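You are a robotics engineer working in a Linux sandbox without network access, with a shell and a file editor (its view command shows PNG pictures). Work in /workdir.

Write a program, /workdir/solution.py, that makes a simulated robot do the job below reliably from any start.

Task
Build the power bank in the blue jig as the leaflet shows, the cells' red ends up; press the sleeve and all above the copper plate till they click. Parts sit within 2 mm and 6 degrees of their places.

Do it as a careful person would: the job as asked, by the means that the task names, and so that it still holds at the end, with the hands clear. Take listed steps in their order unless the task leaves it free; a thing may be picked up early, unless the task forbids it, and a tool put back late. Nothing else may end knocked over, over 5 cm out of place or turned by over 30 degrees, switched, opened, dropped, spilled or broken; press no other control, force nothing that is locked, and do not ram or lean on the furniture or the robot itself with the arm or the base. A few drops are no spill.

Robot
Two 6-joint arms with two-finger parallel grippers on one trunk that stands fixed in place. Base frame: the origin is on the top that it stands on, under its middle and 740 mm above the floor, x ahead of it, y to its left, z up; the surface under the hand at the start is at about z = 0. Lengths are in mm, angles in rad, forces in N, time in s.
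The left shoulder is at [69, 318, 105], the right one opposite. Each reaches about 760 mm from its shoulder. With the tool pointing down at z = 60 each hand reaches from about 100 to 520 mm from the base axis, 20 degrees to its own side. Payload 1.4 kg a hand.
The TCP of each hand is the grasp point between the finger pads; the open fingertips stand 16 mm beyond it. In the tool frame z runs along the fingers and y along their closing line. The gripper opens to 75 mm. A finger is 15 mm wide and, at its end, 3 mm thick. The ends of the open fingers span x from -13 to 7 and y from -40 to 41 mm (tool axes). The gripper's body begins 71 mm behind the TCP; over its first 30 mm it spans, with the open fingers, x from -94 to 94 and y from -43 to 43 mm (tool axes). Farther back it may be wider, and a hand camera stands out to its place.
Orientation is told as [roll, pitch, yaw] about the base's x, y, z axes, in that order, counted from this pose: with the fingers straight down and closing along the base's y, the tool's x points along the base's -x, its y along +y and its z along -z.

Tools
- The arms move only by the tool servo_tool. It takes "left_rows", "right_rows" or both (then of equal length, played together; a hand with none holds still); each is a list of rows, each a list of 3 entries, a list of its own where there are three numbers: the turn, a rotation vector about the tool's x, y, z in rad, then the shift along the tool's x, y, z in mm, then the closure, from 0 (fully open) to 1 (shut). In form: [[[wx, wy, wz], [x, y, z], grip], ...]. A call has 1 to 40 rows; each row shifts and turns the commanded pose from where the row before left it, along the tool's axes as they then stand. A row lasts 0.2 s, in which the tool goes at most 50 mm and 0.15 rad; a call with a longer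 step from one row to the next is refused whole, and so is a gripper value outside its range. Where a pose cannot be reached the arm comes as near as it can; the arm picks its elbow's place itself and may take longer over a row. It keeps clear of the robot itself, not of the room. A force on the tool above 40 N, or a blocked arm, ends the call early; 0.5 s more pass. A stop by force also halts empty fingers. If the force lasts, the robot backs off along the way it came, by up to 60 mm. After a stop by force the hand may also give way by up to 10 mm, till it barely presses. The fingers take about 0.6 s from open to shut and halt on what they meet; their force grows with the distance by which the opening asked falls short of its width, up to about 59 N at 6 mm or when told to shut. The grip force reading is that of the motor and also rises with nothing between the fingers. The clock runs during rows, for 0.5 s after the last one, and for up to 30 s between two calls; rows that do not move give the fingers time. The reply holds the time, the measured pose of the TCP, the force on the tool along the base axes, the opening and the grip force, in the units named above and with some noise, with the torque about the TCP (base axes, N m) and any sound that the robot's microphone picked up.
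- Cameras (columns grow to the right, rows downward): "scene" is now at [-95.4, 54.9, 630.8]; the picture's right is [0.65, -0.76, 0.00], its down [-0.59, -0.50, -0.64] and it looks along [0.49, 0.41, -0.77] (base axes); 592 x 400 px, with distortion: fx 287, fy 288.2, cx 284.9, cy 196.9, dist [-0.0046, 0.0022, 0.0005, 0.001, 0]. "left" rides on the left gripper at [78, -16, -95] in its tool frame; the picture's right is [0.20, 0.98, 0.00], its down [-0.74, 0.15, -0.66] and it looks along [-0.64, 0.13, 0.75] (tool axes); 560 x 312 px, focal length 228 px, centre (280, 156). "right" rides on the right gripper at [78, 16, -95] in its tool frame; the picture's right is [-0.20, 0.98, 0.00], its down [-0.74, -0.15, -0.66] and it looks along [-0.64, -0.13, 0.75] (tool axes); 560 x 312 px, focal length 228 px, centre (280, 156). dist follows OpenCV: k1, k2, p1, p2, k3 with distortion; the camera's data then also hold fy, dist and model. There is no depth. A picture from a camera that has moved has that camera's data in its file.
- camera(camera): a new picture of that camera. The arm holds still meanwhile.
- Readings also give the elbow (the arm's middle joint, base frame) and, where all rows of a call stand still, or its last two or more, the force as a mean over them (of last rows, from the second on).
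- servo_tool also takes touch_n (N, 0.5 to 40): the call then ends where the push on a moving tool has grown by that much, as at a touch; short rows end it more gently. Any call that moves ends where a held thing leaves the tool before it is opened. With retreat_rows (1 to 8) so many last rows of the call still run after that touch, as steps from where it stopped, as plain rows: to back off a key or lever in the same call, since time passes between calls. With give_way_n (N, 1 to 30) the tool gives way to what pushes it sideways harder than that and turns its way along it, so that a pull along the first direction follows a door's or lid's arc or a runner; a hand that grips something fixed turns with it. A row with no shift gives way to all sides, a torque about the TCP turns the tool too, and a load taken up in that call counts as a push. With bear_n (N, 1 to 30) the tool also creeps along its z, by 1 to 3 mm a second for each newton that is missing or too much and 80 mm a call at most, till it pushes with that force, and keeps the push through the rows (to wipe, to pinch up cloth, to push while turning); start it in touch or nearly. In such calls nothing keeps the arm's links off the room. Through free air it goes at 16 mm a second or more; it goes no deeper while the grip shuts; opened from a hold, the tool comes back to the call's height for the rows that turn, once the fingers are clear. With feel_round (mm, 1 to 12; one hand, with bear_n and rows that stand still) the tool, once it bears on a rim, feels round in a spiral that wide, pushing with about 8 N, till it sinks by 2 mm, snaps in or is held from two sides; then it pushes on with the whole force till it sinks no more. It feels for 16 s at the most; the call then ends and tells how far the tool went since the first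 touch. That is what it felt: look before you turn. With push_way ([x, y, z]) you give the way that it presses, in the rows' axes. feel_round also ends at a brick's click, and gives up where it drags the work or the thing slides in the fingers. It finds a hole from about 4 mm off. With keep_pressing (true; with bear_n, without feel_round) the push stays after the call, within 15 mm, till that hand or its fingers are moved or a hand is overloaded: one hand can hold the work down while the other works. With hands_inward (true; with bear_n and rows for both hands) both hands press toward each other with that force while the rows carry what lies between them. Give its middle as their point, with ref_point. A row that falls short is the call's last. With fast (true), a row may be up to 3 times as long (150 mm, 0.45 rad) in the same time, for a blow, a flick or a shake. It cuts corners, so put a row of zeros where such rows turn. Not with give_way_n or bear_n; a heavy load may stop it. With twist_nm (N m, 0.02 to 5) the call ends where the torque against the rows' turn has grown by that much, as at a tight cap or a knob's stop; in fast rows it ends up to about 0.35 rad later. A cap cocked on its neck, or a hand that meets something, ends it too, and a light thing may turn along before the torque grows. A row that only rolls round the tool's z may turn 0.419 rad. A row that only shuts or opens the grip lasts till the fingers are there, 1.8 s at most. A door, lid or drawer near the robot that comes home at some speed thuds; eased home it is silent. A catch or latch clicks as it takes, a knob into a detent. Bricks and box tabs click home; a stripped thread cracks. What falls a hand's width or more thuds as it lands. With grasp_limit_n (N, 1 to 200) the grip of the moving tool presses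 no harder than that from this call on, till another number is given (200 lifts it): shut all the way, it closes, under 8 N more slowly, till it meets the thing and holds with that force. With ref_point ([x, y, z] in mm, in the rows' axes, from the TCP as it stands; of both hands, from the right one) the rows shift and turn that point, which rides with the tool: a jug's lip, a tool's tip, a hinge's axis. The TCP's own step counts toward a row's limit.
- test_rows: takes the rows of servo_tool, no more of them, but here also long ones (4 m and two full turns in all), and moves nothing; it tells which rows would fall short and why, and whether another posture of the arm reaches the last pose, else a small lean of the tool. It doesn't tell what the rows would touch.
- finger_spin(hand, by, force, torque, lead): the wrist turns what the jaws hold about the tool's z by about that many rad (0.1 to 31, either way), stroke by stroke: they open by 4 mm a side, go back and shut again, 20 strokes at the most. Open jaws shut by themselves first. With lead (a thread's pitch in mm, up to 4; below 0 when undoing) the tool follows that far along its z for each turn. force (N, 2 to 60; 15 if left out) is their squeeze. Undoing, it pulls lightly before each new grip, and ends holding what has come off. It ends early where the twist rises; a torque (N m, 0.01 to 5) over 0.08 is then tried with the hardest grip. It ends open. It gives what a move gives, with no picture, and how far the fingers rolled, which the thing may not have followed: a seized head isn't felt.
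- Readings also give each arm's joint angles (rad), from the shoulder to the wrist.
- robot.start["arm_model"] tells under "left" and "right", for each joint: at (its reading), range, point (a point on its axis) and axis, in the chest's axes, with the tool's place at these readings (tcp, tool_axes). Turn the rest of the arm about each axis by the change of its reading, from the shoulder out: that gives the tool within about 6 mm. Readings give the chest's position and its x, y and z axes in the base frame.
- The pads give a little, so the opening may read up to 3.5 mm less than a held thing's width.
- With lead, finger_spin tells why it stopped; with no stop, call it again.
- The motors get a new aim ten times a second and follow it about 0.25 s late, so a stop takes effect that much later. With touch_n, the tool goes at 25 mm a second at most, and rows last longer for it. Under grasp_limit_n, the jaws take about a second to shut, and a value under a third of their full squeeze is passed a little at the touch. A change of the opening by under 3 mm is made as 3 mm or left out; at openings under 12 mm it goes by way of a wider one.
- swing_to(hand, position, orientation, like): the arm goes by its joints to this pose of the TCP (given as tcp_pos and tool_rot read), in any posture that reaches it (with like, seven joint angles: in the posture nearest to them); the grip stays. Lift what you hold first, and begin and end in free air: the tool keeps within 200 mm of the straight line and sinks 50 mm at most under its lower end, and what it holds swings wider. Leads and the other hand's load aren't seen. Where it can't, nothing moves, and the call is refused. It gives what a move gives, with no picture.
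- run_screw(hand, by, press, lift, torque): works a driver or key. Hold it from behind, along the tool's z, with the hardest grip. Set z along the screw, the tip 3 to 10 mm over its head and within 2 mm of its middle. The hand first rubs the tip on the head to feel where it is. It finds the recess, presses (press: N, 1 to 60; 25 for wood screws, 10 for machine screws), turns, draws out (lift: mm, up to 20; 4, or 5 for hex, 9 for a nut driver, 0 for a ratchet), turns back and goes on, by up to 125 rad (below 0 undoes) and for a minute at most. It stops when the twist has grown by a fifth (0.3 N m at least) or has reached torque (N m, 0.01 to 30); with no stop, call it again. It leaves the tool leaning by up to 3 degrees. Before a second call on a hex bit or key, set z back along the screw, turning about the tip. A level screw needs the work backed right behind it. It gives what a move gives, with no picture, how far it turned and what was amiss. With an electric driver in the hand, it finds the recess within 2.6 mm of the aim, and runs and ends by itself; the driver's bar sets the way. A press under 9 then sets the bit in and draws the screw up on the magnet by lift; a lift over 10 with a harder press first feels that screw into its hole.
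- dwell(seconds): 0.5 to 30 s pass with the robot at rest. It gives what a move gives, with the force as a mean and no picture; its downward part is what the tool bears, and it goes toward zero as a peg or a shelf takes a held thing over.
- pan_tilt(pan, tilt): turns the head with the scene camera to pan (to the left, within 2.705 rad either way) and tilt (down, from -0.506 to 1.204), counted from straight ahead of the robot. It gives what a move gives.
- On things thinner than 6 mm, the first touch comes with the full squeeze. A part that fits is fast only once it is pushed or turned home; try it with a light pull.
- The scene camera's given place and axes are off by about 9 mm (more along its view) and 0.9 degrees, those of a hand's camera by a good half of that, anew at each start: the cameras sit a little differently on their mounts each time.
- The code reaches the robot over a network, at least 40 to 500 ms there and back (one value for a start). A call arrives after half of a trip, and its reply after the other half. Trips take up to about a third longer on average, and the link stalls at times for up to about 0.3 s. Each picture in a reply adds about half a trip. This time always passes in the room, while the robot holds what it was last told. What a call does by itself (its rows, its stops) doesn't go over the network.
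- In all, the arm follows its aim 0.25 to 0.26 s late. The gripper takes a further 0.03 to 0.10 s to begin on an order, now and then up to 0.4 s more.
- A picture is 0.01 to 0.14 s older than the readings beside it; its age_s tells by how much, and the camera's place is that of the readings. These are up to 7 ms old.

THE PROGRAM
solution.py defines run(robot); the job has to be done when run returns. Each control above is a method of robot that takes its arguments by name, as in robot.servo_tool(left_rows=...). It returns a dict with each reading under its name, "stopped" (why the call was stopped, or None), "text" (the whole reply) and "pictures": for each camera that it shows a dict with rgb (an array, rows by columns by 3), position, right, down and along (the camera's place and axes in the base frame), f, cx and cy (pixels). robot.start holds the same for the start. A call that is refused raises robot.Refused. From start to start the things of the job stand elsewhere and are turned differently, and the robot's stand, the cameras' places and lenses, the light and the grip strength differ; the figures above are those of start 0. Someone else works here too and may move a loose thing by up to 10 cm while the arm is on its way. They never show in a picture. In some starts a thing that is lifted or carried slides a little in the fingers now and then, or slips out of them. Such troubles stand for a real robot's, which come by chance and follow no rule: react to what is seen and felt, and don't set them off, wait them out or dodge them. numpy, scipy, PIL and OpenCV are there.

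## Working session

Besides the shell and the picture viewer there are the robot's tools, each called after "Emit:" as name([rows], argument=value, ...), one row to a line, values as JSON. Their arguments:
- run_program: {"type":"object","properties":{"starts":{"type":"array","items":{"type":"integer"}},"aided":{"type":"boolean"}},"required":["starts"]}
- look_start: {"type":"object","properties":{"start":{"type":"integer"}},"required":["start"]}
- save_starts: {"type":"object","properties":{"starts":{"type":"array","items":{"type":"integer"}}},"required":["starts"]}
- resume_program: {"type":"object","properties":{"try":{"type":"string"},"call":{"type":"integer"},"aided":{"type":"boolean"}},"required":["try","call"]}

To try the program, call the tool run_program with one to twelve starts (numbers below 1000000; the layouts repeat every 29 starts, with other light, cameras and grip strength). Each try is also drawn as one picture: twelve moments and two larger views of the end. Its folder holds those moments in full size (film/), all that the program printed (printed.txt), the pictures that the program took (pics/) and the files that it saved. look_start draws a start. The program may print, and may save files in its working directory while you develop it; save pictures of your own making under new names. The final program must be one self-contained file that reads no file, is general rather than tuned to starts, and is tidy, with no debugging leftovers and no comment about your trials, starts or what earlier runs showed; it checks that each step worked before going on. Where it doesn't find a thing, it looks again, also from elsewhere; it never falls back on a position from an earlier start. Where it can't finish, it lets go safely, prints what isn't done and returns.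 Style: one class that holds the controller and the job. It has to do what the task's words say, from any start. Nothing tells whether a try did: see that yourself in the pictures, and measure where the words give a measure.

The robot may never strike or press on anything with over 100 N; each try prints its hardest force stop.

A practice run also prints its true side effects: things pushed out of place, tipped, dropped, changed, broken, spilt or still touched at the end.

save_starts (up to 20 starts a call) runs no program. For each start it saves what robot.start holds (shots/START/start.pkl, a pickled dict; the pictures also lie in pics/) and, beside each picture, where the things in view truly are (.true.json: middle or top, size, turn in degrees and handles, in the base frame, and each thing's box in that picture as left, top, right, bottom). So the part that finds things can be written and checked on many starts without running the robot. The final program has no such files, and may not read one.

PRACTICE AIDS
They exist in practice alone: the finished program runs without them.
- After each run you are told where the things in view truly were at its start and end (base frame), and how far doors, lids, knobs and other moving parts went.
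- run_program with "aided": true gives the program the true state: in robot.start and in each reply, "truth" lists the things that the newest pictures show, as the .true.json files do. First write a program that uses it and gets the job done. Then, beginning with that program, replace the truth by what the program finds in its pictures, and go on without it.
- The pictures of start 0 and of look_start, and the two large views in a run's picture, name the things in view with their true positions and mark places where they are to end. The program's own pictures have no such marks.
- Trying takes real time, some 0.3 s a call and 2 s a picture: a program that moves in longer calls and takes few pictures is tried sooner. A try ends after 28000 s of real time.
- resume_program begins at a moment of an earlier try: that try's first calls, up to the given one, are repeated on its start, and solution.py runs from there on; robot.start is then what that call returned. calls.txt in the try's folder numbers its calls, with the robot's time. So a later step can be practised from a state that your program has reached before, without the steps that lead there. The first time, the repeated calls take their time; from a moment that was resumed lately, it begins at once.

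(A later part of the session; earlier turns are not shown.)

```bash
cd /workdir && cat src/30_motion.py src/45_plan.py
```

```text
    # ------------------------------------------------------------------ room

    @staticmethod
    def boxes_of(layers):
        """A shape as boxes: pose, half sizes, corner radius. A wide hollow leaves four walls."""
        hollow = [k for k in layers if k.kind == "hole" and k.length > 60 and k.low > 0]
        solids = [k for k in layers if k.kind == "solid"]
        for hole in hollow:
            body = solids.pop(0)
            end, side = (body.length - hole.length) / 2, (body.width - hole.width) / 2
            solids += [block("", end, body.width, 0, body.high, x) for x, _ in mirrored((body.length - end) / 2, 0)]
            solids += [block("", body.length, side, 0, body.high, 0, y) for _, y in mirrored(0, (body.width - side) / 2)]
        return [(pose((k.x, k.y, (k.low + k.high) / 2)), np.array([k.length, k.width, k.high - k.low]) / 2, k.corner)
                for k in solids]

    @staticmethod
    def rod(start, end, radius):
        along = unit(end - start)
        across = unit(np.cross(along, (0.1, 0.9, 0.4)))
        place = pose((start + end) / 2, np.c_[across, np.cross(along, across), along])
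        return place, np.array([radius, radius, norm(end - start) / 2 + radius]), radius

    def body_of(self, arm):
        """Boxes round an arm while it is parked."""
        points, _, tool = self.true_chain(arm, PARK)
        return [self.rod(points[k], points[k + 1], 48) for k in (1, 2, 3)] + [
            (tool @ pose((-20, 0, -135)), np.array([75, 75, 75]), 20),
            (tool @ pose((75, 0, -100)), np.array([25, 35, 25]), 0),
            (tool @ pose((-25, 0, -25)), np.array([35, 55, 42]), 0)]

    def fixtures(self, arm):
        """Boxes for the mast, the arms' posts, the other arm, the wall and the leaflets."""
        boxes = [(pose((0, 0, 350)), (35, 35, 350), 35), (pose((0, 0, 8)), (55, 55, 14), 55)] + self.walls
        for other in self.arms.values():
            boxes += [(pose(other.base + Z * 22), (38, 38, 22), 38), (pose(other.base + Z * 100), (52, 52, 58), 45)]
            boxes += [] if other is arm else self.body_of(other)
        return boxes

    @staticmethod
    def boxes(boxes):
        places, halves, corners = (np.array(column, float) for column in zip(*boxes))
        return Record(backs=np.linalg.inv(places), halves=halves, corners=corners)

    def obstacles(self, arm, skip=()):
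        """All that an arm has to keep off, but for the table, as arrays for `distances`."""
        return self.boxes(self.fixtures(arm) + [(thing.pose @ place, half, corner) for thing in self.things if thing not in skip
                                                for place, half, corner in self.models[thing.name].boxes])

    @staticmethod
    def measure(boxes, points, chosen=slice(None)):
        """The signed distance of each point (columns) from each box (rows)."""
        backs, corners = boxes.backs[chosen], boxes.corners[chosen, None]
        beyond = np.abs(points @ backs[:, :3, :3].transpose(0, 2, 1) + backs[:, None, :3, 3]) - boxes.halves[chosen, None]
        long, wide, high = beyond[..., 0] + corners, beyond[..., 1] + corners, beyond[..., 2]
        side = np.hypot(np.maximum(long, 0), np.maximum(wide, 0)) + np.minimum(np.maximum(long, wide), 0) - corners
        return np.hypot(np.maximum(side, 0), np.maximum(high, 0)) + np.minimum(np.maximum(side, high), 0)

    def distances(self, boxes, balls):
        """How near the balls (rows of centre and radius) come to each box that is in their range."""
        near = (self.measure(boxes, balls[::12, :3]) - balls[::12, 3]).min(1) < 70
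        return np.r_[(self.measure(boxes, balls[:, :3], near) - balls[:, 3]).min(1, initial=99), 99]

    @staticmethod
    def finger_points():
        """Points on one finger's skin, densest at the tip."""
        points = []
        for level in (17, 14, 10, 5, 0, -5, -11, -18, -27, -36, HEEL[1], -58, -69):
            front, back, inner, outer = (np.interp(1 - level, -FINGER[:, 0], FINGER[:, k]) for k in range(1, 5))
            back = HEEL[0] if level <= HEEL[1] else back
            count = int((front - back) / (3.5 + (17 - level) / 7)) + 2
            points += [(x, y, level) for x in np.linspace(front, back, count) for y in (inner, outer)]
        return np.array(points)

    def balls_of(self, arm, joints, opening, load=None):
        """Balls that cover the forearm, the hand and its load, which is a name and a pose in the tool."""
        points, _, tool = self.true_chain(arm, joints)
        finger = self.skin + Y * opening / 2
        local = [finger, finger * (1, -1, 1)] + ([carry(load[1], self.models[load[0]].skin)] if load else [])
        fine = carry(tool, np.vstack(local))
        links = np.linspace(points[2], points[3], 6)
        axis = unit(np.cross(np.cross(points[3] - points[2], points[4] - points[3]), points[4] - points[3]))
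        return np.vstack([np.c_[links, np.full(6, 45)], np.c_[points[4] + np.outer((-1, 0, 1), axis) * 45, [38] * 3],
                          np.c_[carry(tool, PALM[:, :3]), PALM[:, 3]], np.c_[fine, np.zeros(len(fine))]])

    def room(self, arm, joints, boxes, floor=0.0):
        """The clearance of an arm, with its fingers and load as they are, at other readings."""
        balls = self.balls_of(arm, joints, arm.opening, arm.held)
        return min(self.distances(boxes, balls).min(), (balls[:, 2] - balls[:, 3]).min() - floor)

    def slop(self, arm):
        """How far the fingertips may be from where the calibration puts them."""
        levers = self.levers(arm, arm.joints, self.tool_at(arm, arm.joints)[:3, 3])[3:, :13]
        return 2 * np.trace(levers @ self.doubt[arm.slot:, arm.slot:][:13, :13] @ levers.T) ** 0.5

    def lifted(self, arm, tool, height):
        """The tool's pose higher up, leaning out as far as it must; None if there is no such pose."""
        outward = (tool[:3, 3] - arm.base) * (1, 1, 0)
        lean, shift = (0.04, -1.5) if norm(outward) > 190 else (0.025, 2.5)
        leaned = (nudge(raised(tool, height), k * np.r_[np.cross(unit(outward), Z) * lean, shift * unit(outward)]) for k in range(8))
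        return next((place for place in leaned if self.reach(arm, place, 0.01) is not None), None)

    def lowest(self, arm, joints):
        balls = self.balls_of(arm, joints, arm.opening, arm.held)
        return (balls[:, 2] - balls[:, 3]).min()

    def climb(self, arm, joints, height):
        """Readings that raise the hand till all of it and of its load is above a height, as far as it can."""
        path, tool = [joints], self.tool_at(arm, joints)
        while (missing := height - self.lowest(arm, path[-1])) >= 1 and len(path) < 25:
            tool = self.lifted(arm, tool, min(missing, 12))
            if tool is None:
                break
            path.append(self.reach(arm, tool, 0.01))
        return path

    @staticmethod
    def line(start, end):
        """Readings evenly spaced from one posture to another, the first left out."""
        count = int(np.abs((end - start) * (1, 1, 0.8, 0.6, 0.5, 0.5)).max() / 0.015) + 1
        return list(np.linspace(start, end, count + 1)[1:])

    def thin(self, arm, path, step):
        """As few readings of a path as keep each row under a step; the first is left out."""
        tools = [self.chain(arm, joints)[2] for joints in path]
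        kept, last = [], tools[0]
        for joints, tool, following in zip(path[1:], tools[1:], tools[2:]):
            twist = gap(last, following)
            if max(norm(twist[:3]) * 320, norm(twist[3:])) > step:
                kept, last = kept + [joints], tool
        return kept + path[1:][-1:]

    def route(self, arm, goal):
        """A free path to a posture: up, across above all loose things and down. None if there is none."""
        boxes, slop = self.obstacles(arm), min(self.slop(arm), 30)

        def free(path, margin, floor=-50.0):
            return all(self.room(arm, joints, boxes, floor) > margin for joints in path)

        for height in CRUISE + slop + np.array([12, 45, 80]):
            ends = [self.climb(arm, joints, height) for joints in (arm.joints, goal)]
            if not all(free(end[1:], min(self.room(arm, end[0], boxes), 5) - 2) for end in ends):
                continue
            start, end = ends[0][-1], ends[1][-1]
            margin = min(6 + slop, *(self.room(arm, joints, boxes, CRUISE) - 1 for joints in (start, end)))
            for attempt in range(25):
                via = (start + end) / 2 + attempt ** 0.5 * self.chance.normal(0, 0.07, 6) * (1, 1, 1, 1, 1, 2)
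                via = np.clip(via, JOINT_LOW + 0.03, JOINT_HIGH - 0.03)
                across = self.line(start, via) + self.line(via, end)
                if free(across[::-2], margin, CRUISE):
                    up, down = self.thin(arm, ends[0], 26), self.thin(arm, ends[1][::-1], 26)
                    return up + up[-1:] + self.thin(arm, [start] + across, 42) + [end][:len(down)] + down
        return None

    # ------------------------------------------------------------------ motion

    def read(self, reply):
        self.clicks += any(sound in str(reply.get("heard")) for sound in ("snap", "click"))
        for name, arm in self.arms.items():
            axes = Rotation.from_euler("xyz", reply[f"{name}_tool_rot"]).as_matrix() @ DOWN
            arm.told = pose(reply[f"{name}_tcp_pos"], axes)
            arm.joints, arm.opening = self.joints_for(arm, arm.told), reply[f"{name}_opening"]

    def servo(self, arm, orders, **options):
        """Commands a series of poses; False if they were cut short.

        Rows count to 0.1 mm, so each makes up for the last one's rounding."""
        rows = []
        for order in orders:
            twist = gap(arm.order, order)
            for left in range(int(max(norm(twist[:3]) / 0.148, norm(twist[3:]) / 49)) + 1, 0, -1):
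                spin, shift = gap(arm.order, order).reshape(2, 3) @ arm.order[:3, :3] / left
                rows.append([spin.round(4).tolist(), shift.round(1).tolist(), arm.grip])
                arm.order = arm.order @ pose(rows[-1][1], turn(rows[-1][0]))
        for first in range(0, len(rows), 40):
            reply = self.robot.servo_tool(**{f"{arm.name}_rows": rows[first:first + 40]}, **options)
            self.read(reply)
            if reply["stopped"] or any("out of reach" in key for key in reply):
                self.lose_track(arm)
                return False
        return True

    @staticmethod
    def lose_track(arm):
        """Takes the readings for the commanded pose, which is no longer known."""
        arm.order, arm.goal, arm.slack, arm.tracked, arm.trust = arm.told, arm.joints, np.zeros(6), False, 1.0

    def regain_track(self, arm):
        """Makes the commanded pose known again by naming one outright; the hand must be in free air."""
        place = arm.told[:3, 3].round(1)
        angles = Rotation.from_matrix(arm.told[:3, :3] @ DOWN).as_euler("xyz").round(3)
        try:
            reply = self.robot.swing_to(hand=arm.name, position=place.tolist(), orientation=angles.tolist(),
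                                        like=np.insert(arm.joints, 2, 0).tolist())
        except self.robot.Refused:
            return
        self.read(reply)
        self.lose_track(arm)
        if not reply["stopped"]:
            arm.order, arm.tracked = pose(place, Rotation.from_euler("xyz", angles).as_matrix() @ DOWN), True
            arm.goal, arm.sag, arm.trust = self.joints_for(arm, arm.order), np.zeros(6), 0.5

    def follow(self, arm, path, free=True, **options):
        """Plays a path of readings, with commands that lead them by the joints' friction and sag.

        The sag is learnt from paths that end in free air. Returns whether it ran to its end."""
        arm.trust = 0.5 if np.abs(path[-1] - arm.goal).max() > 0.2 else max(0.2, arm.trust / (1 + arm.trust))
        orders = []
        for joints in path:
            arm.slack = np.clip(arm.slack + 2 * (joints - arm.goal), -FRICTION, FRICTION)
            arm.goal = joints
            orders.append(self.chain(arm, np.clip(joints + arm.slack + arm.sag, JOINT_LOW + 0.01, JOINT_HIGH - 0.01))[2])
        if not self.servo(arm, orders, **options):
            return False
        arm.sag = arm.sag + free * arm.trust * np.clip(arm.goal - arm.joints, -0.02, 0.02)
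        return True

    def glide(self, arm, tool, step=10.0, **options):
        """Takes the tool straight to a true pose; False if that is out of reach or it is stopped."""
        start = self.tool_at(arm, arm.goal)
        twist = gap(start, tool)
        count = int(max(norm(twist[:3]) * 150, norm(twist[3:])) / step) + 1
        path = [self.reach(arm, nudge(start, twist * k / count), 0.0) for k in range(1, count + 1)]
        return all(joints is not None for joints in path) and self.follow(arm, path, **options)

    def set_fingers(self, arm, opening, **options):
        arm.grip = float(np.clip(1 - opening / 75, 0, 1))
        return self.servo(arm, [arm.order], **options)

    def travel(self, arm, goal):
        """Takes the arm to a posture by a free path; False if there is none or it is stopped."""
        path = self.route(arm, goal)
        if path is None or not self.follow(arm, path):
            return False
        if not arm.tracked:
            self.regain_track(arm)
        return True

    def park(self, arm):
        if np.abs(arm.joints - PARK).max() > 0.05 and not (arm.studied and self.travel(arm, PARK)):
            self.follow(arm, self.thin(arm, [arm.joints] + self.line(arm.joints, PARK), 42))
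            self.regain_track(arm)


    # ------------------------------------------------------------------ planning

    @staticmethod
    def lying(thing):
        return thing.pose[2, 2] < 0.5

    def spins(self, name, place):
        """The poses in which a part is the same as in this one and a hand can close on it level."""
        turns = PARTS[name].turns or (24 if place[2, 2] > 0.97 else 2)
        spins = [place @ flat(0, 0, 0, 2 * np.pi * k / turns) for k in range(turns)]
        if name == "button" and place[2, 2] < 0.5:
            spins += [spin @ pose(Z * self.models[name].top, DOWN) for spin in spins]
        return spins

    @staticmethod
    def grasp(place, angle, width, cost):
        """The fingertips at a place on a part, closing along its y and tilted from its z about that line."""
        return Record(tool=place @ pose(axes=turn(Y * angle) @ DOWN) @ pose(-TIP), width=width, cost=cost)

    def upright_grasps(self, name):
        part = PARTS[name]
        holds = [(flat(0, 0, part.tip, np.pi / 2 * (name == "port cover")), part.width, 0)]
        if name == "bottom cap":
            holds += [(flat(0, y, 2.5), 5, 12) for y in (-25.5, 25.5)]
        if part.turns == 1:
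            holds += [(flat(0, 0, part.tip, np.pi), part.width, 0)]
        return [self.grasp(place @ pose(Z * 6 * abs(np.sin(angle))), angle, width, cost + more * (1 + (part.level > 0)))
                for place, width, cost in holds for tilt, more in {0: 0, 8: 0.5, 16: 2, 24: 5, 32: 10}.items()
                for angle in np.radians(sorted({-tilt, tilt}))]

    def lying_grasps(self, name, tilts):
        """Grasps of a round part whose x points up or down, at some tilts from its axis."""
        width, top = PARTS[name].width, self.models[name].top
        return [self.grasp(pose((np.sign(angle) * max(2 + 6 * abs(np.cos(angle)) - width / 2, -4), 0, 0.6 * top)), angle, width, cost)
                for tilt, cost in tilts.items() for angle in np.radians([-tilt, tilt])]

    def end_grasps(self, name):
        """Grasps of a lying round part by its ends."""
        width, top = PARTS[name].width, self.models[name].top
        return [self.grasp(pose((width / 2 - 2 - 6 * np.sin(abs(angle)), 0, top / 2), np.c_[-way * Y, way * Z, -X]), angle, top, 3 + 4 * abs(angle))
                for way in (-1, 1) for angle in np.radians([0, -20, 20, 38])]

    def strain(self, arm, tool, rise):
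        """What speaks against an arm's being at a pose and rising straight from it."""
        postures = [self.reach(arm, raised(tool, height), 0.03) for height in (-4, rise)]
        if postures[0] is None or postures[1] is None:
            return np.inf
        margins = np.minimum(postures - JOINT_LOW, JOINT_HIGH - postures).min(0)
        eye, wrist = carry(tool, [(78, 0, -95), -LINKS[5]]) - arm.base - Z * 105
        cramped = 0.3 * max(108 - norm(eye), 0) + 0.2 * max(215 - norm(wrist), 0)
        return cramped + 10 * np.maximum(0.25 - margins, 0).sum() + norm(tool[:3, 3] - arm.base) / 150 + abs(postures[0][5])

    def clearance(self, arm, tool, opening, boxes, heights):
        """The least room of the empty hand at some heights on its way up from a pose."""
        room = np.inf
        for step in np.diff(heights, prepend=0):
            tool = self.lifted(arm, tool, step)
            if tool is None or room < -7:
                return -99
            balls = self.balls_of(arm, self.reach(arm, tool, 0.0), opening)
            tips = balls[:, 3] + norm(balls[:, :3] - tool[:3, 3]) < 25
            room = min(room, self.distances(boxes, balls).min(), (balls[:, 2] - balls[:, 3] + 5 * tips).min() - 2)
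        return room

    def cheapest(self, arm, places, grasp, rise, weigh, limit):
        """The best of a part's poses for a grasp, by their cost, the arm's strain and a dearer weighing."""
        offers = [(cost + self.strain(arm, place @ grasp.tool, rise), place) for cost, place in places if cost < limit]
        best = Record(cost=np.inf)
        for cost, place in sorted(offers, key=lambda offer: offer[0])[:40]:
            if cost < min(best.cost, limit):
                more, opening = weigh(place @ grasp.tool)
                more += self.failed(arm, place @ grasp.tool)
                if cost + more < best.cost:
                    best = Record(cost=cost + more, place=place, opening=opening)
        return best

    def weigh_pick(self, arm, tool, width, boxes):
        """What speaks against bringing open fingers down round a width, and the best opening for it."""
        rooms = {}
        for opening in (min(width + extra, 75) for extra in (17, 11, 7)):
            rooms[opening] = self.clearance(arm, tool, opening, boxes, (2.5, 10, 25, 55, 85))
            if not -7 < rooms[opening] < (opening - width) / 2 - 3.5:
                break
        opening = max(rooms, key=rooms.get)
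        return (0.6 * max(6 - rooms[opening], 0) ** 2 if rooms[opening] > 1 else np.inf), opening

    def stop_over(self, arm, tool, width, boxes):
        """How far over a pose the hand has to stay for its fingers to be free of all that stands there."""
        heights = (height for height in np.r_[0:8:1.0, 8:25:2.0]
                   if self.clearance(arm, tool, width + 3, boxes, (height + 0.5,)) > 0.3)
        return next(heights, np.inf)

    def weigh_put(self, arm, tool, width, boxes, slack):
        """What speaks against letting go of a part at most `slack` over its place, and the opening for it."""
        height, opening = self.stop_over(arm, tool, width, boxes) if slack else 0, min(width + (7 if slack else 16), 75)
        heights = height + np.array([4, 15, 40] if slack else [0.5, 15, 50, 85])
        room = self.clearance(arm, tool, opening, boxes, heights) if height <= slack else -1
        return (0.3 * height + 0.4 * max(4 + 2 * (not slack) - room, 0) ** 2 if room > 0.5 else np.inf), opening

    def failed(self, arm, tool):
        """What speaks against a pose near which the arm has failed before."""
        return sum(6 for name, other in self.failures if name == arm.name and norm(gap(tool, other) * (60, 60, 60, 1, 1, 1)) < 14)

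    def best_pick(self, arm, grasp, places, boxes, limit):
        return self.cheapest(arm, places, grasp, 15, lambda tool: self.weigh_pick(arm, tool, grasp.width, boxes), limit)

    def best_put(self, arm, grasp, places, boxes, rise, slack, limit):
        return self.cheapest(arm, places, grasp, rise, lambda tool: self.weigh_put(arm, tool, grasp.width, boxes, slack), limit)

    def plan(self, thing, grasps, targets, rise=15, slack=0.0):
        """The best arm, grasp and pair of poses to take a part to one of some targets, or None."""
        best, starts = Record(cost=PLAN_LIMIT), [(0, place) for place in self.spins(thing.name, thing.pose)]
        for arm in self.arms.values():
            boxes, without = self.obstacles(arm), self.obstacles(arm, [thing])
            for grasp in sorted(grasps, key=lambda grasp: grasp.cost):
                cost = grasp.cost + (arm is not self.busy)
                pick = self.best_pick(arm, grasp, starts, boxes, best.cost - cost - 1)
                put = self.best_put(arm, grasp, targets, without, rise, slack, best.cost - cost - pick.cost)
                if cost + pick.cost + put.cost < best.cost:
                    best = Record(cost=cost + pick.cost + put.cost, thing=thing, arm=arm, grasp=grasp, pick=pick, put=put)
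        return best if best.cost < PLAN_LIMIT else None

    def seat_of(self, name, hole=(0, 0, 0)):
        """Where a part belongs, whether or not the parts under it are there yet."""
        base = self.jig.pose if PARTS[name].on == "jig" else self.seat_of(PARTS[name].on)
        return base @ pose(np.add(PARTS[name].seat, hole))

    def stack_top(self):
        return max(thing.pose[2, 3] + self.models[thing.name].top for thing in self.stack)

    def plan_seating(self, thing, seat):
        """A plan that takes a part straight to its seat, or None."""
        if self.lying(thing):
            return None
        part = PARTS[thing.name]
        rise = max(self.stack_top() - seat[2, 3] if thing.name in ("cell", "sleeve") else 0, part.entry) + 10
        targets = [(0, place) for place in self.spins(thing.name, seat)]
        return self.plan(thing, self.upright_grasps(thing.name), targets, rise, max(part.entry - 1.5, 1))

    def free_spots(self, thing):
        """Some spots of bare table near the jig, well apart, each with what speaks against it."""
        boxes = self.boxes([(other.pose @ place, half, corner) for other in self.things if other is not thing
                            for place, half, corner in self.models[other.name].boxes] + self.fixtures(self.busy))
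        room = self.measure(boxes, self.table * (1, 1, 0.3)).min(0) - self.models[thing.name].radius
        away = self.table[:, :2] - self.jig.pose[:2, 3]
        costs = 0.15 * np.maximum(55 - room, 0) + norm(away) / 150 + 10 * self.interest
        spots = []
        for index in np.argsort(costs):
            point = self.table[index, :2]
            fair = room[index] > 14 and -250 < away[index, 1] < 400 and 110 < point[0] < self.jig.pose[0, 3] + 170
            if fair and len(spots) < 14 and all(norm(point - other) > 44 for _, other in spots):
                spots.append((costs[index], point))
        return spots

    def plan_standing(self, thing):
        """A plan that stands a part on a free spot from which one of the arms can seat it, or None."""
        name, part, lying = thing.name, PARTS[thing.name], self.lying(thing)
        if part.level and name != "port cover":
            return None
        seats = self.spins(name, self.seat_of(name))
        onward = [(arm, grasp.tool, grasp.cost + min(self.strain(arm, seat @ grasp.tool, part.entry + 10) for seat in seats))
                  for arm in self.arms.values() for grasp in self.upright_grasps(name) if grasp.cost < 5]
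        onward = sorted((way for way in onward if way[2] < np.inf), key=lambda way: way[2])[:6]
        leans = {0: 0, 10: 0.5, 17: 1.5, 24: 5} if lying and name != "cell" else {0: 0}
        targets = []
        for cost, point in self.free_spots(thing):
            yaws = np.arange(12) * np.pi / 6
            ways = [min((more + self.strain(arm, flat(*point, 0, yaw) @ tool, 15) for arm, tool, more in onward), default=np.inf) for yaw in yaws]
            for index, yaw in enumerate(yaws):
                way = min(ways[index::12] if part.turns == 1 else ways[index % 6::6] if part.turns else ways)
                targets += [(cost + way + more, self.tipped(name, (*point, 0), yaw, np.radians(lean)) @ flat(0, 0, 0, spin))
                            for lean, more in leans.items() for spin in ((0, np.pi) if lean else (0,))]
        return self.plan(thing, self.lying_grasps(name, RAISING) if lying else self.upright_grasps(name), targets)

    def plan_laying(self, thing):
        """A plan that lays a lying round part on a free spot where it is easier to raise, or None."""
        name, targets = thing.name, []
        if PARTS[name].turns or not self.lying(thing):
            return None
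        onward = self.lying_grasps(name, {62: 0})
        for (cost, point), yaw in itertools.product(self.free_spots(thing), np.arange(12) * np.pi / 6):
            spins = self.spins(name, self.tipped(name, (*point, 0), yaw))
            way = min(self.strain(arm, spin @ grasp.tool, 15) for arm in self.arms.values() for grasp in onward for spin in spins)
            targets += [(cost + way, spin) for spin in spins[:2]]
        return self.plan(thing, self.lying_grasps(name, {90: 0, 72: 1, 108: 1, 55: 3, 125: 3}) + self.end_grasps(name), targets)
```

```bash
cd /workdir && cat src/50_hands.py src/60_job.py
```

```text
    # ------------------------------------------------------------------ picking

    def hover(self, arm, tool, height=CRUISE + 6):
        """Takes the hand over a pose, with all of it and of its load above a height."""
        joints = self.reach(arm, tool, 0.0)
        return joints is not None and self.travel(arm, self.climb(arm, joints, height)[-1])

    def sink(self, arm, tool):
        """Takes the tool down to a pose, along the way on which it would climb from there."""
        joints = self.reach(arm, tool, 0.0)
        if joints is None:
            return False
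        path = self.climb(arm, joints, self.lowest(arm, arm.goal) - 6)
        return self.follow(arm, self.line(arm.goal, path[-1])[1:-1:3] + path[::-1])

    def rise(self, arm, height=CRUISE + 6):
        """Lifts the hand straight up, gently at first, till it is above a height."""
        path = self.climb(arm, arm.joints, height)
        return len(path) < 2 or self.follow(arm, [path[0] * (1 - k) + path[1] * k for k in (0.2, 0.5)] + path[1:])

    def height_over(self, arm, tool):
        return self.tool_at(arm, arm.joints)[2, 3] - tool[2, 3]

    def land(self, arm, tool, tolerance):
        """Brings the tool down on a pose, again if it comes to rest too far off; whether it got there."""
        for _ in range(4):
            moved = self.glide(arm, tool, 4)
            miss = gap(tool, self.tool_at(arm, arm.joints))[3:]
            self.say("  land", miss)
            if not moved or miss[2] > 5 or (np.abs(miss @ tool[:3, :3]) < tolerance).all():
                break
        return miss[2] < 4.5 and norm(miss[:2]) < 4

    def level_of(self, name, place):
        """The height of the level on which a part in this pose would rest."""
        middle = Z * self.models[name].top / 2
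        return carry(place, middle)[2] - carry(self.rested(name, place, 0), middle)[2]

    def settled(self, view, name, place, level=None):
        """A fitted pose, moved along its line of sight till it rests: on the table unless it is clearly higher."""
        own = self.level_of(name, place)
        if level is None:
            level = own if own > 2.2 or not self.small(name) and own > -3.5 else np.clip(own, -1.0, 1.5)
        ray = carry(place, Z * self.models[name].top / 2) - view.pose[:3, 3]
        return pose(ray * (level - own) / ray[2]) @ raised(self.rested(name, place, 0), own)

    def support(self, points):
        """The height of the table, or of what may bear a small part, under each point."""
        heights = np.zeros(len(points))
        for thing in self.things:
            if thing.name in BEARERS:
                model = self.models[thing.name]
                own = self.height_at(model, model.heights, carry(inverse(thing.pose), points))
                heights = np.maximum(heights, (own > 0) * (own + thing.pose[2, 3]))
        return heights

    def ground(self, arm, view, name, place, tool):
        """The pose of a part too small for a picture to tell its distance, by feeling for what it rests on."""
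        balls = self.balls_of(arm, self.reach(arm, tool, 0.0), arm.opening)
        drop = (balls[:, 2] - balls[:, 3] - self.support(balls[:, :3])).min()
        if drop > 14 or not self.glide(arm, raised(tool, 9), 7):
            return place
        error = self.touch(arm, raised(tool, -drop), 0) + 0.3
        self.relax(arm)
        floors = error + np.r_[0, self.support(carry(place, [Z * self.models[name].top / 2]))]
        level = floors[np.abs(floors - self.level_of(name, place)).argmin()]
        self.say("  ground", drop, error, self.level_of(name, place), level)
        return self.settled(view, name, place, level) if -4.2 < error < 5.5 else place

    def agree(self, views, name, place):
        """The pose near a given one that best explains several views of a part, with its mean quality."""
        parts, doubt, qualities = [(name, np.eye(4))], spread(2, 15, 3, 2), []
        for view in views + views[:-1]:
            others = self.before(view, parts, place, self.around(), 10)
            found = self.grade(view, parts, self.fit(view, parts, place, doubt, others), others)
            place, doubt = found.pose, found.doubt + spread(0.2, 1, 0.7, 0.5)
            qualities.append(found.quality)
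        return Record(pose=place, quality=np.mean(qualities[-len(views):]))

    def stands_so(self, views, thing):
        """Whether views from two sides bear out how a round part rests; if not, its record is put right."""
        name, point = thing.name, self.middle(thing) * (1, 1, 0)
        known, self.things = self.things, [other for other in self.things if other is not thing]
        guesses = [(place, 0) for place in [flat(*point)] + self.fallen(name, point, np.arctan2(thing.pose[1, 2], thing.pose[0, 2]))]
        own = self.agree(views, name, thing.pose)
        rivals = [self.agree(views, name, self.settled(view, name, found.pose)) for view in views for found in self.best_fits(view, name, guesses, 6)]
        self.things = known
        best = max([own] + rivals, key=lambda found: found.quality)
        alike = best.pose[:3, 2] @ thing.pose[:3, 2]
        self.say("  stands", own.quality, best.quality, alike, [(round(float(r.quality), 2), round(float(r.pose[:3, 2] @ thing.pose[:3, 2]), 1)) for r in rivals])
        if (abs(alike) if name == "button" else alike) > 0.93 or best.quality < max(own.quality + 0.03, self.models[name].fair):
            return True
        self.say("  RIVAL")
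        self.forget(thing, 0)
        self.add(name, self.settled(views[-1], name, best.pose), *self.unrest(name))
        return False

    def spot(self, view, thing):
        """The resting pose of a loose part as a view shows it; None, and the part is forgotten, if it is gone."""
        found, name = self.sight(view, thing), thing.name
        self.say("  spot", name, found.quality, found.share, gap(thing.pose, found.pose) * [57, 57, 57, 1, 1, 1])
        self.show(view, [found], "spot " + name)
        if found.quality < self.models[name].fair and found.score < 0.55:
            self.say("  GONE", name)
            self.forget(thing)
            return None
        return self.settled(view, name, found.pose)

    def forget(self, thing, worth=1.0):
        """Drops a part that is not where it was, and makes the table round that place worth a look."""
        if thing in self.things:
            self.things.remove(thing)
        thing.proof, self.views = -1, []
        self.interest += worth * np.exp(-(norm(self.table[:, :2] - thing.pose[:2, 3]) / 110) ** 2)

    def approach(self, plan):
        """Brings the open fingers round a part, by pictures from above and from close by; its pose, or None."""
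        arm, grasp, thing = plan.arm, plan.grasp, plan.thing
        spin, tool = inverse(thing.pose) @ plan.pick.place, plan.pick.place @ grasp.tool
        self.use(arm)
        self.set_fingers(arm, plan.pick.opening)
        restless = not PARTS[thing.name].turns and (thing.name != "cell" or self.lying(thing))
        aslant = restless and any(self.hover(arm, tool @ flat(0, 0, 0, roll)) for roll in (1.2, -1.2, 0.7, -0.7))
        views = [self.look(arm)] if aslant else []
        if not self.hover(arm, tool):
            self.say("  NOWAY")
            return None
        view = self.look(arm)
        self.scan(view)
        if restless and thing in self.things and not self.stands_so(views + [view], thing):
            return None
        for height in (22, 0):
            place = self.spot(view, thing) if thing in self.things else self.forget(thing)
            if place is None:
                return None
            tool = place @ spin @ grasp.tool
            if self.reach(arm, tool, 0.0) is None or self.clearance(arm, tool, plan.pick.opening, self.obstacles(arm, [thing]), (3, 10, 25, 55)) < -1:
                self.say("  BLOCKED")
                return None
            if height and self.height_over(arm, tool) > 45:
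                if not self.sink(arm, raised(tool, height)):
                    return None
                view = self.look(arm)
        if restless:
            place = self.ground(arm, view, thing.name, place, tool)
            tool = place @ spin @ grasp.tool
        tolerance = (1.5, 1.5, 0.7 if PARTS[thing.name].level else 1.2)
        return place @ spin if self.glide(arm, raised(tool, 5 if restless else 9), 7) and self.land(arm, tool, tolerance) else None

    def pick(self, plan):
        """Takes a part into the hand and lifts it; False if it is not held."""
        arm, grasp, thing = plan.arm, plan.grasp, plan.thing
        plan.origin = self.approach(plan)
        if plan.origin is not None:
            self.set_fingers(arm, 0, grasp_limit_n=GRIP)
        if plan.origin is None or not -4.5 < arm.opening - grasp.width < 2:
            self.say("  MISSED", thing.name, arm.opening)
            self.failures.append((arm.name, plan.pick.place @ grasp.tool))
            self.set_fingers(arm, plan.pick.opening)
            self.rise(arm)
            return False
        held, planned = inverse(self.tool_at(arm, arm.joints)) @ plan.origin, inverse(grasp.tool)
        arm.held = thing.name, pose(np.where(Y, planned[:3, 3], held[:3, 3]), planned[:3, :3])
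        arm.taken, arm.width = arm.held[1], arm.opening
        self.things.remove(thing)
        self.views = []
        self.rise(arm)
        return self.holds(arm)

    def holds(self, arm):
        """Whether the hand still has its part; if not, the table under it is to be searched."""
        if arm.held and arm.opening < arm.width - 3:
            self.say("  LOST", arm.held[0])
            self.forget(Record(pose=self.tool_at(arm, arm.joints)))
            arm.held = None
            self.set_fingers(arm, 75)
            self.mark("lost")
        return arm.held is not None

    def sight_load(self, view, arm):
        """Measures how the held part sits in the hand; far from how it was taken only on clear evidence."""
        name, start = arm.held[0], view.tool @ pose(TIP)
        parts, axes = [(name, pose(-TIP) @ arm.taken)], np.kron(np.eye(2), view.tool[:3, :3])
        small = self.small(name)
        tilts = (0.5, 0.5) if small else (min(1.5, 30 / abs(PARTS[name].tip)), 8)
        narrow, wide = (axes @ np.diag(np.r_[np.radians([0.6, tilt, 0.6]), shift, 0.6, depth] ** 2) @ axes.T
                        for tilt, shift, depth in zip(tilts, (1.2, 1.2 if small else 6), (0.8, 6)))
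        self.mask_fingers(view, 1)
        found = self.fit(view, parts, start, narrow, widths=(3, 2, 1, 0.6))
        offers = self.search(view, parts, start, 6 if small else 12, 0.15 * (not small), axes=view.tool[:3, [2, 0, 1]])
        slid = max((self.fit(view, parts, start, wide, first=first) for _, first in offers), key=lambda fit: fit.score, default=found)
        self.say("  load", name, found.score, found.count, gap(pose(TIP), inverse(view.tool) @ found.pose) * [57, 57, 57, 1, 1, 1], "wide", slid.score, slid.count, gap(pose(TIP), inverse(view.tool) @ slid.pose) * [57, 57, 57, 1, 1, 1])
        if slid.score > found.score + 0.1 + 3 / max(slid.count, 1):
            self.say("  SLID")
            found, arm.taken = slid, inverse(view.tool) @ slid.pose @ parts[0][1]
        arm.held = name, inverse(view.tool) @ found.pose @ parts[0][1]
        return found

    # ------------------------------------------------------------------ pressing

    def give(self, arm):
        """By how much the commands must lead the soft joints for the load or the fingertips to press down with 1 N."""
        points, ways, tool = self.true_chain(arm, arm.joints)
        return np.cross(ways, carry(tool, arm.held[1][:3, 3] if arm.held else TIP) - points) @ -Z / STIFFNESS

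    def bear(self, arm, tool, shifts, forces=LIGHT):
        """Leads the tool through some shifts from a pose while it presses straight down."""
        give, path = self.give(arm), [self.reach(arm, pose(shift) @ tool, 0.0) for shift in shifts]
        path = [joints + give * force for joints, force in zip(path, np.broadcast_to(forces, len(path))) if joints is not None]
        return bool(path) and self.follow(arm, path, free=False)

    def touch(self, arm, tool, height):
        """Comes down to a height over a pose and bears lightly there; returns the height that it sinks to."""
        self.bear(arm, tool, np.outer(height + np.array([3, 1, 0, 0, 0]), Z), np.array([0, 0, 0.4, 1, 1]) * LIGHT)
        return self.height_over(arm, tool)

    def relax(self, arm):
        return self.follow(arm, list(np.linspace(arm.goal, arm.joints, 3)[1:]), free=False)

    def press(self, arm):
        """Pushes straight down, harder and harder till something clicks; whether it did."""
        heard, rest = self.clicks, arm.joints
        for force in PUSHES:
            goal = arm.joints + self.give(arm) * force
            moved = self.follow(arm, [(arm.goal + goal) / 2, goal, goal], free=False)
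            self.say("    press", force, gap(self.tool_at(arm, rest), self.tool_at(arm, arm.joints))[3:], self.robot.log[-1][2][arm.name + "_force"], self.clicks - heard)
            if not moved or self.clicks > heard:
                break
        self.follow(arm, list(np.linspace(arm.goal, rest, 4)[1:]), free=False)
        return self.clicks > heard

    @staticmethod
    def spiral(radii, height):
        """Shifts along a level spiral that takes one turn from each radius to the next."""
        turns = np.arange(1, 8 * len(radii) - 7) / 8
        radius = np.interp(turns, np.arange(len(radii)), radii)
        return np.c_[radius * np.cos(2 * np.pi * turns), radius * np.sin(2 * np.pi * turns), np.full(len(turns), height)]

    def rub(self, arm, tool, rim):
        """Sets the load on the rim of its seat and rubs it round there, till it has clearly sunk in."""
        level = self.touch(arm, tool, rim + 0.5)
        self.say("    touch", gap(tool, self.tool_at(arm, arm.joints))[2:] * [57, 1, 1, 1] - [0, 0, 0, rim])
        for radii in RUBS:
            if not max(rim - 2.5, level - 2) < self.height_over(arm, tool) < rim + 4 or not self.bear(arm, tool, self.spiral(radii, level + 0.3)):
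                break
            self.say("    rub", radii[-1], gap(tool, self.tool_at(arm, arm.joints))[2:] * [57, 1, 1, 1] - [0, 0, 0, rim])

    def let_go(self, arm, opening):
        """Opens the fingers on a part that no longer bears; returns its name and pose."""
        self.relax(arm)
        name, place = arm.held[0], self.tool_at(arm, arm.joints) @ arm.held[1]
        self.set_fingers(arm, opening)
        arm.held = None
        return name, place

    def put_down(self, arm, place, opening):
        """Sets the held part down at a pose and enters it there; False if it could not be done."""
        if not self.hover(arm, place @ inverse(arm.held[1])) or not self.holds(arm):
            self.say("  NOWAY")
            self.failures.append((arm.name, place @ inverse(arm.held[1])))
            return False
        view = self.look(arm)
        load = self.sight_load(view, arm)
        self.show(view, [load], "put")
        tool, level = place @ inverse(arm.held[1]), np.inf
        if self.sink(arm, raised(tool, 9)) and self.holds(arm):
            level = self.touch(arm, tool, 0.5)
            level = self.touch(arm, tool, level - 1) if level < -2 else level
        self.say("  put", level)
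        if level > 6:
            self.failures.append((arm.name, tool))
            self.rise(arm)
            return False
        name, actual = self.let_go(arm, opening)
        self.add(name, self.rested(name, actual, place[2, 3] * (place[2, 3] > 12 and place[2, 2] > 0.5)), *self.unrest(name))
        self.views = []
        self.rise(arm)
        return True

    def set_aside(self, plan):
        """Frees the hand of a part that did not get to its place: where it came from, else on a free spot."""
        arm, origin = plan.arm, plan.origin
        if not self.holds(arm) or self.put_down(arm, origin, plan.pick.opening):
            return
        rest = pose(-self.middle(Record(name=plan.thing.name, pose=origin)) * (1, 1, 0) - Z * self.level_of(plan.thing.name, origin)) @ origin
        places = [(cost, flat(*point, 0, k * np.pi / 6) @ rest) for cost, point in self.free_spots(plan.thing) for k in range(12)]
        for _ in range(3):
            put = self.best_put(arm, plan.grasp, places, self.obstacles(arm), 15, 0, PLAN_LIMIT)
            if put.cost == np.inf or not self.holds(arm) or self.put_down(arm, put.place, put.opening):
                break
        if self.holds(arm):
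            self.say("  ABANDON")
            self.glide(arm, raised(self.tool_at(arm, arm.joints), -self.lowest(arm, arm.joints) - 3), 5, touch_n=8)
            self.forget(Record(pose=self.let_go(arm, plan.pick.opening)[1]))
            self.rise(arm)

    # ------------------------------------------------------------------ seating

    def sight_stack(self, view, others):
        """The jig's pose as a view shows it by the parts on it, which have some play."""
        back = inverse(self.jig.pose)
        parts = [(part.name, back @ part.pose) for part in self.stack]
        others = others + self.before(view, parts, self.jig.pose, [(other.name, other.pose) for other in self.loose()], 5)
        whole = self.fit(view, parts, self.jig.pose, self.doubt_in(view, self.jig) + spread(0.1, 0.3, 0.7, 0.3), others, widths=(3, 2, 1, 0.6))
        own = self.fit(view, parts[1:] or parts, whole.pose, spread(0.1, 0.6, 0.8, 0.3), others)
        self.say("  stack", whole.score, whole.count, gap(self.jig.pose, whole.pose) * [57, 57, 57, 1, 1, 1], own.score, own.count, gap(whole.pose, own.pose)[2:] * [57, 1, 1, 1])
        return own

    def aim(self, arm, offset):
        """The tool's pose that puts the held part at an offset from the jig, by a new picture."""
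        view = self.look(arm)
        load = self.sight_load(view, arm)
        stack = self.sight_stack(view, [(arm.held[0], view.tool @ arm.held[1])])
        self.show(view, [load, stack], "aim " + arm.held[0])
        return stack.pose @ offset @ inverse(arm.held[1])

    def confined(self, arm, tool, offset):
        """Whether a picture shows the held part over its seat while the hand tugs it sideways."""
        level, way = self.height_over(arm, tool) + 0.3, unit(tool[:3, 0] * 0.6 + tool[:3, 1]) * (1, 1, 0)
        self.bear(arm, tool, [way * shift + Z * level for shift in (3, 6, 9, 9)], 0.7 * LIGHT)
        miss = gap(self.aim(arm, offset), self.tool_at(arm, arm.joints))[3:]
        self.say("  tug", miss)
        self.bear(arm, tool, [way * shift + Z * level for shift in (4, 0)])
        return norm(miss[:2]) < 2.2

    def insert(self, arm, tool, offset, width):
        """One attempt to bring the held part home from just over its seat; whether it worked."""
        name, part, heard = arm.held[0], PARTS[arm.held[0]], self.clicks
        stop = min(self.stop_over(arm, tool, width, self.obstacles(arm)), part.entry - 1.5)
        self.rub(arm, tool, part.entry)
        for force in (1, 1.5, 2.5) if part.entry - stop > 4.5 else ():
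            level = self.height_over(arm, tool)
            if not stop + 1.5 < level < part.entry - 1.2:
                break
            depths = np.linspace(level, stop + 2 * (stop > 7), int((level - stop) / 5) + 2)
            self.bear(arm, tool, np.vstack([np.outer(depths, Z), self.spiral((4, 0), depths[-1])]), force * LIGHT)
        level = self.height_over(arm, tool)
        self.say("  down", stop, level)
        if not self.holds(arm) or level > part.entry + 4:
            return False
        if part.click and name != "port cover":
            return self.clicks > heard or self.press(arm)
        if name in ("cell", "copper plate"):
            return level < 0.6 * part.entry
        return self.confined(arm, tool, offset)

    def seat(self, plan, seat):
        """Brings the held part to its seat, presses it if it is to click, and lets go; False if it is not there."""
        arm, name = plan.arm, plan.arm.held[0]
        part, offset = PARTS[name], inverse(self.jig.pose) @ seat
        above = max(self.stack_top() + 8 - seat[2, 3], part.entry + 15)
        if not self.hover(arm, raised(seat @ inverse(arm.held[1]), above)) or not self.holds(arm):
            self.say("  NOWAY")
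            self.failures.append((arm.name, seat @ plan.grasp.tool))
            return False
        tool, heard = self.aim(arm, offset), self.clicks
        aside = self.jig.pose[:3, :3] @ (2, np.copysign(3, offset[1, 3]), 0) * (name == "cell")
        if aside.any():
            self.glide(arm, pose(aside + Z * self.height_over(arm, tool)) @ tool)
        self.sink(arm, pose(aside + Z * (part.entry + 6)) @ tool)
        for yaw in YAW_TRIALS if part.turns else (0, 0, 0):
            if not self.holds(arm):
                return False
            tool = self.aim(arm, offset @ flat(0, 0, 0, yaw))
            self.mark("aimed " + name)
            if self.insert(arm, tool, offset, plan.grasp.width):
                break
            self.say("  AGAIN", name)
            self.relax(arm)
            self.glide(arm, raised(tool, part.entry + 7), 4)
        else:
            self.rise(arm, self.stack_top() + 12)
            return False
        self.let_go(arm, plan.put.opening)
        self.stack.append(self.add(name, self.jig.pose @ offset, built=True))
        self.rise(arm, self.stack_top() + 12)
        self.check(arm)
        if name == "port cover" and self.clicks == heard:
            self.set_fingers(arm, 0)
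            top = raised(tool, self.models[name].top - part.tip)
            self.sink(arm, raised(top, 9))
            self.say("  top", self.touch(arm, top, 2))
            self.press(arm)
            self.rise(arm, self.stack_top() + 12)
            self.set_fingers(arm, 40)
            self.check(arm)
        return True

    def check(self, arm):
        """How far the newest part of the stack is from its seat, as a twist, and how well it is seen."""
        view, thing = self.look(arm), self.stack.pop()
        parts = [(thing.name, np.eye(4))]
        moved = self.sight_stack(view, [(thing.name, thing.pose)]).pose @ inverse(self.jig.pose)
        others = [(part.name, moved @ part.pose) for part in self.stack]
        self.stack.append(thing)
        found = self.grade(view, parts, self.fit(view, parts, moved @ thing.pose, spread(2, 2, 1, 3), others, widths=(3, 2, 1, 0.6)), others)
        self.say("  check", found.score, found.quality, found.count, gap(moved @ thing.pose, found.pose) * [57, 57, 57, 1, 1, 1])
        self.show(view, [found], "check " + thing.name)

    # ------------------------------------------------------------------ the job

    def at_hand(self, name):
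        """The loose parts of a kind, the nearest to the jig first; they are searched for if none is known."""
        if not any(thing.proof >= SURE for thing in self.loose(name)):
            self.explore([name])
        things = [thing for thing in self.loose(name) if thing.proof >= SURE] or self.loose(name)
        return sorted(things, key=lambda thing: norm(self.middle(thing) - self.jig.pose[:3, 3]))

    def shift(self, thing):
        """Stands a part on a free spot from which it can be seated; False if there is no way to."""
        plan = self.plan_standing(thing) or self.plan_laying(thing)
        self.say("SHIFT", thing.name, thing.pose[:3, 3], plan and (plan.arm.name, plan.cost, plan.put.place[:3, 3], plan.put.place[2, 2], plan.grasp.tool[:3, 2]))
        if plan and self.pick(plan) and not self.put_down(plan.arm, plan.put.place, plan.put.opening):
            self.set_aside(plan)
        return plan is not None

    def riders(self, bearer):
        """The small parts that lie on or in a thing."""
        model = self.models[bearer.name]
        return [thing for thing in self.loose() if self.models[thing.name].radius < 15 and thing is not bearer
                and (np.abs(carry(inverse(bearer.pose), self.middle(thing))[:2]) < model.half + 2).all()]

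    def neighbours(self, thing):
        """The loose parts that stand close enough to a part to be in the hand's way, the nearest first."""
        def apart(other):
            return norm(self.middle(other) - self.middle(thing)) - self.models[other.name].radius - self.models[thing.name].radius

        return sorted((other for other in self.loose() if other is not thing and apart(other) < 50), key=apart)

    def mount(self, name, hole):
        """Fetches one part and seats it, first moving what is in the way; whether it is done."""
        for _ in range(10):
            things = self.at_hand(name)
            if not things:
                return False
            riders = self.riders(things[0]) + self.riders(self.jig) if name == "bottom cap" else []
            if riders and self.shift(riders[0]):
                continue
            plan = next(filter(None, (self.plan_seating(thing, self.seat_of(name, hole)) for thing in things)), None)
            if plan:
                self.say("PLAN", name, plan.arm.name, plan.cost, plan.thing.pose[:3, 3], plan.grasp.tool[:3, 2], plan.pick.opening)
                offset = inverse(self.jig.pose) @ plan.put.place
                if self.pick(plan) and self.seat(plan, self.jig.pose @ offset):
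                    return True
                self.set_aside(plan)
            else:
                if not any(self.shift(thing) for thing in things + self.neighbours(things[0])):
                    return False
        return False

    def build(self):
        if not self.jig:
            self.survey()
            self.stack = [self.jig]
            self.say([(t.name, self.middle(t).round().tolist(), round(float(t.proof), 2)) for t in self.things])
            self.say("blind", self.blind())
            self.mark("surveyed")
        steps = [(name, hole) for name in PARTS for hole in (HOLES if name == "cell" else [(0, 0, 0)])]
        for name, hole in steps[len(self.stack) - 1:globals().get("UPTO", 99)]:
            if not self.mount(name, hole):
                print("Not done:", name)
                break
            self.mark("built " + name)
        self.park(self.busy)
```

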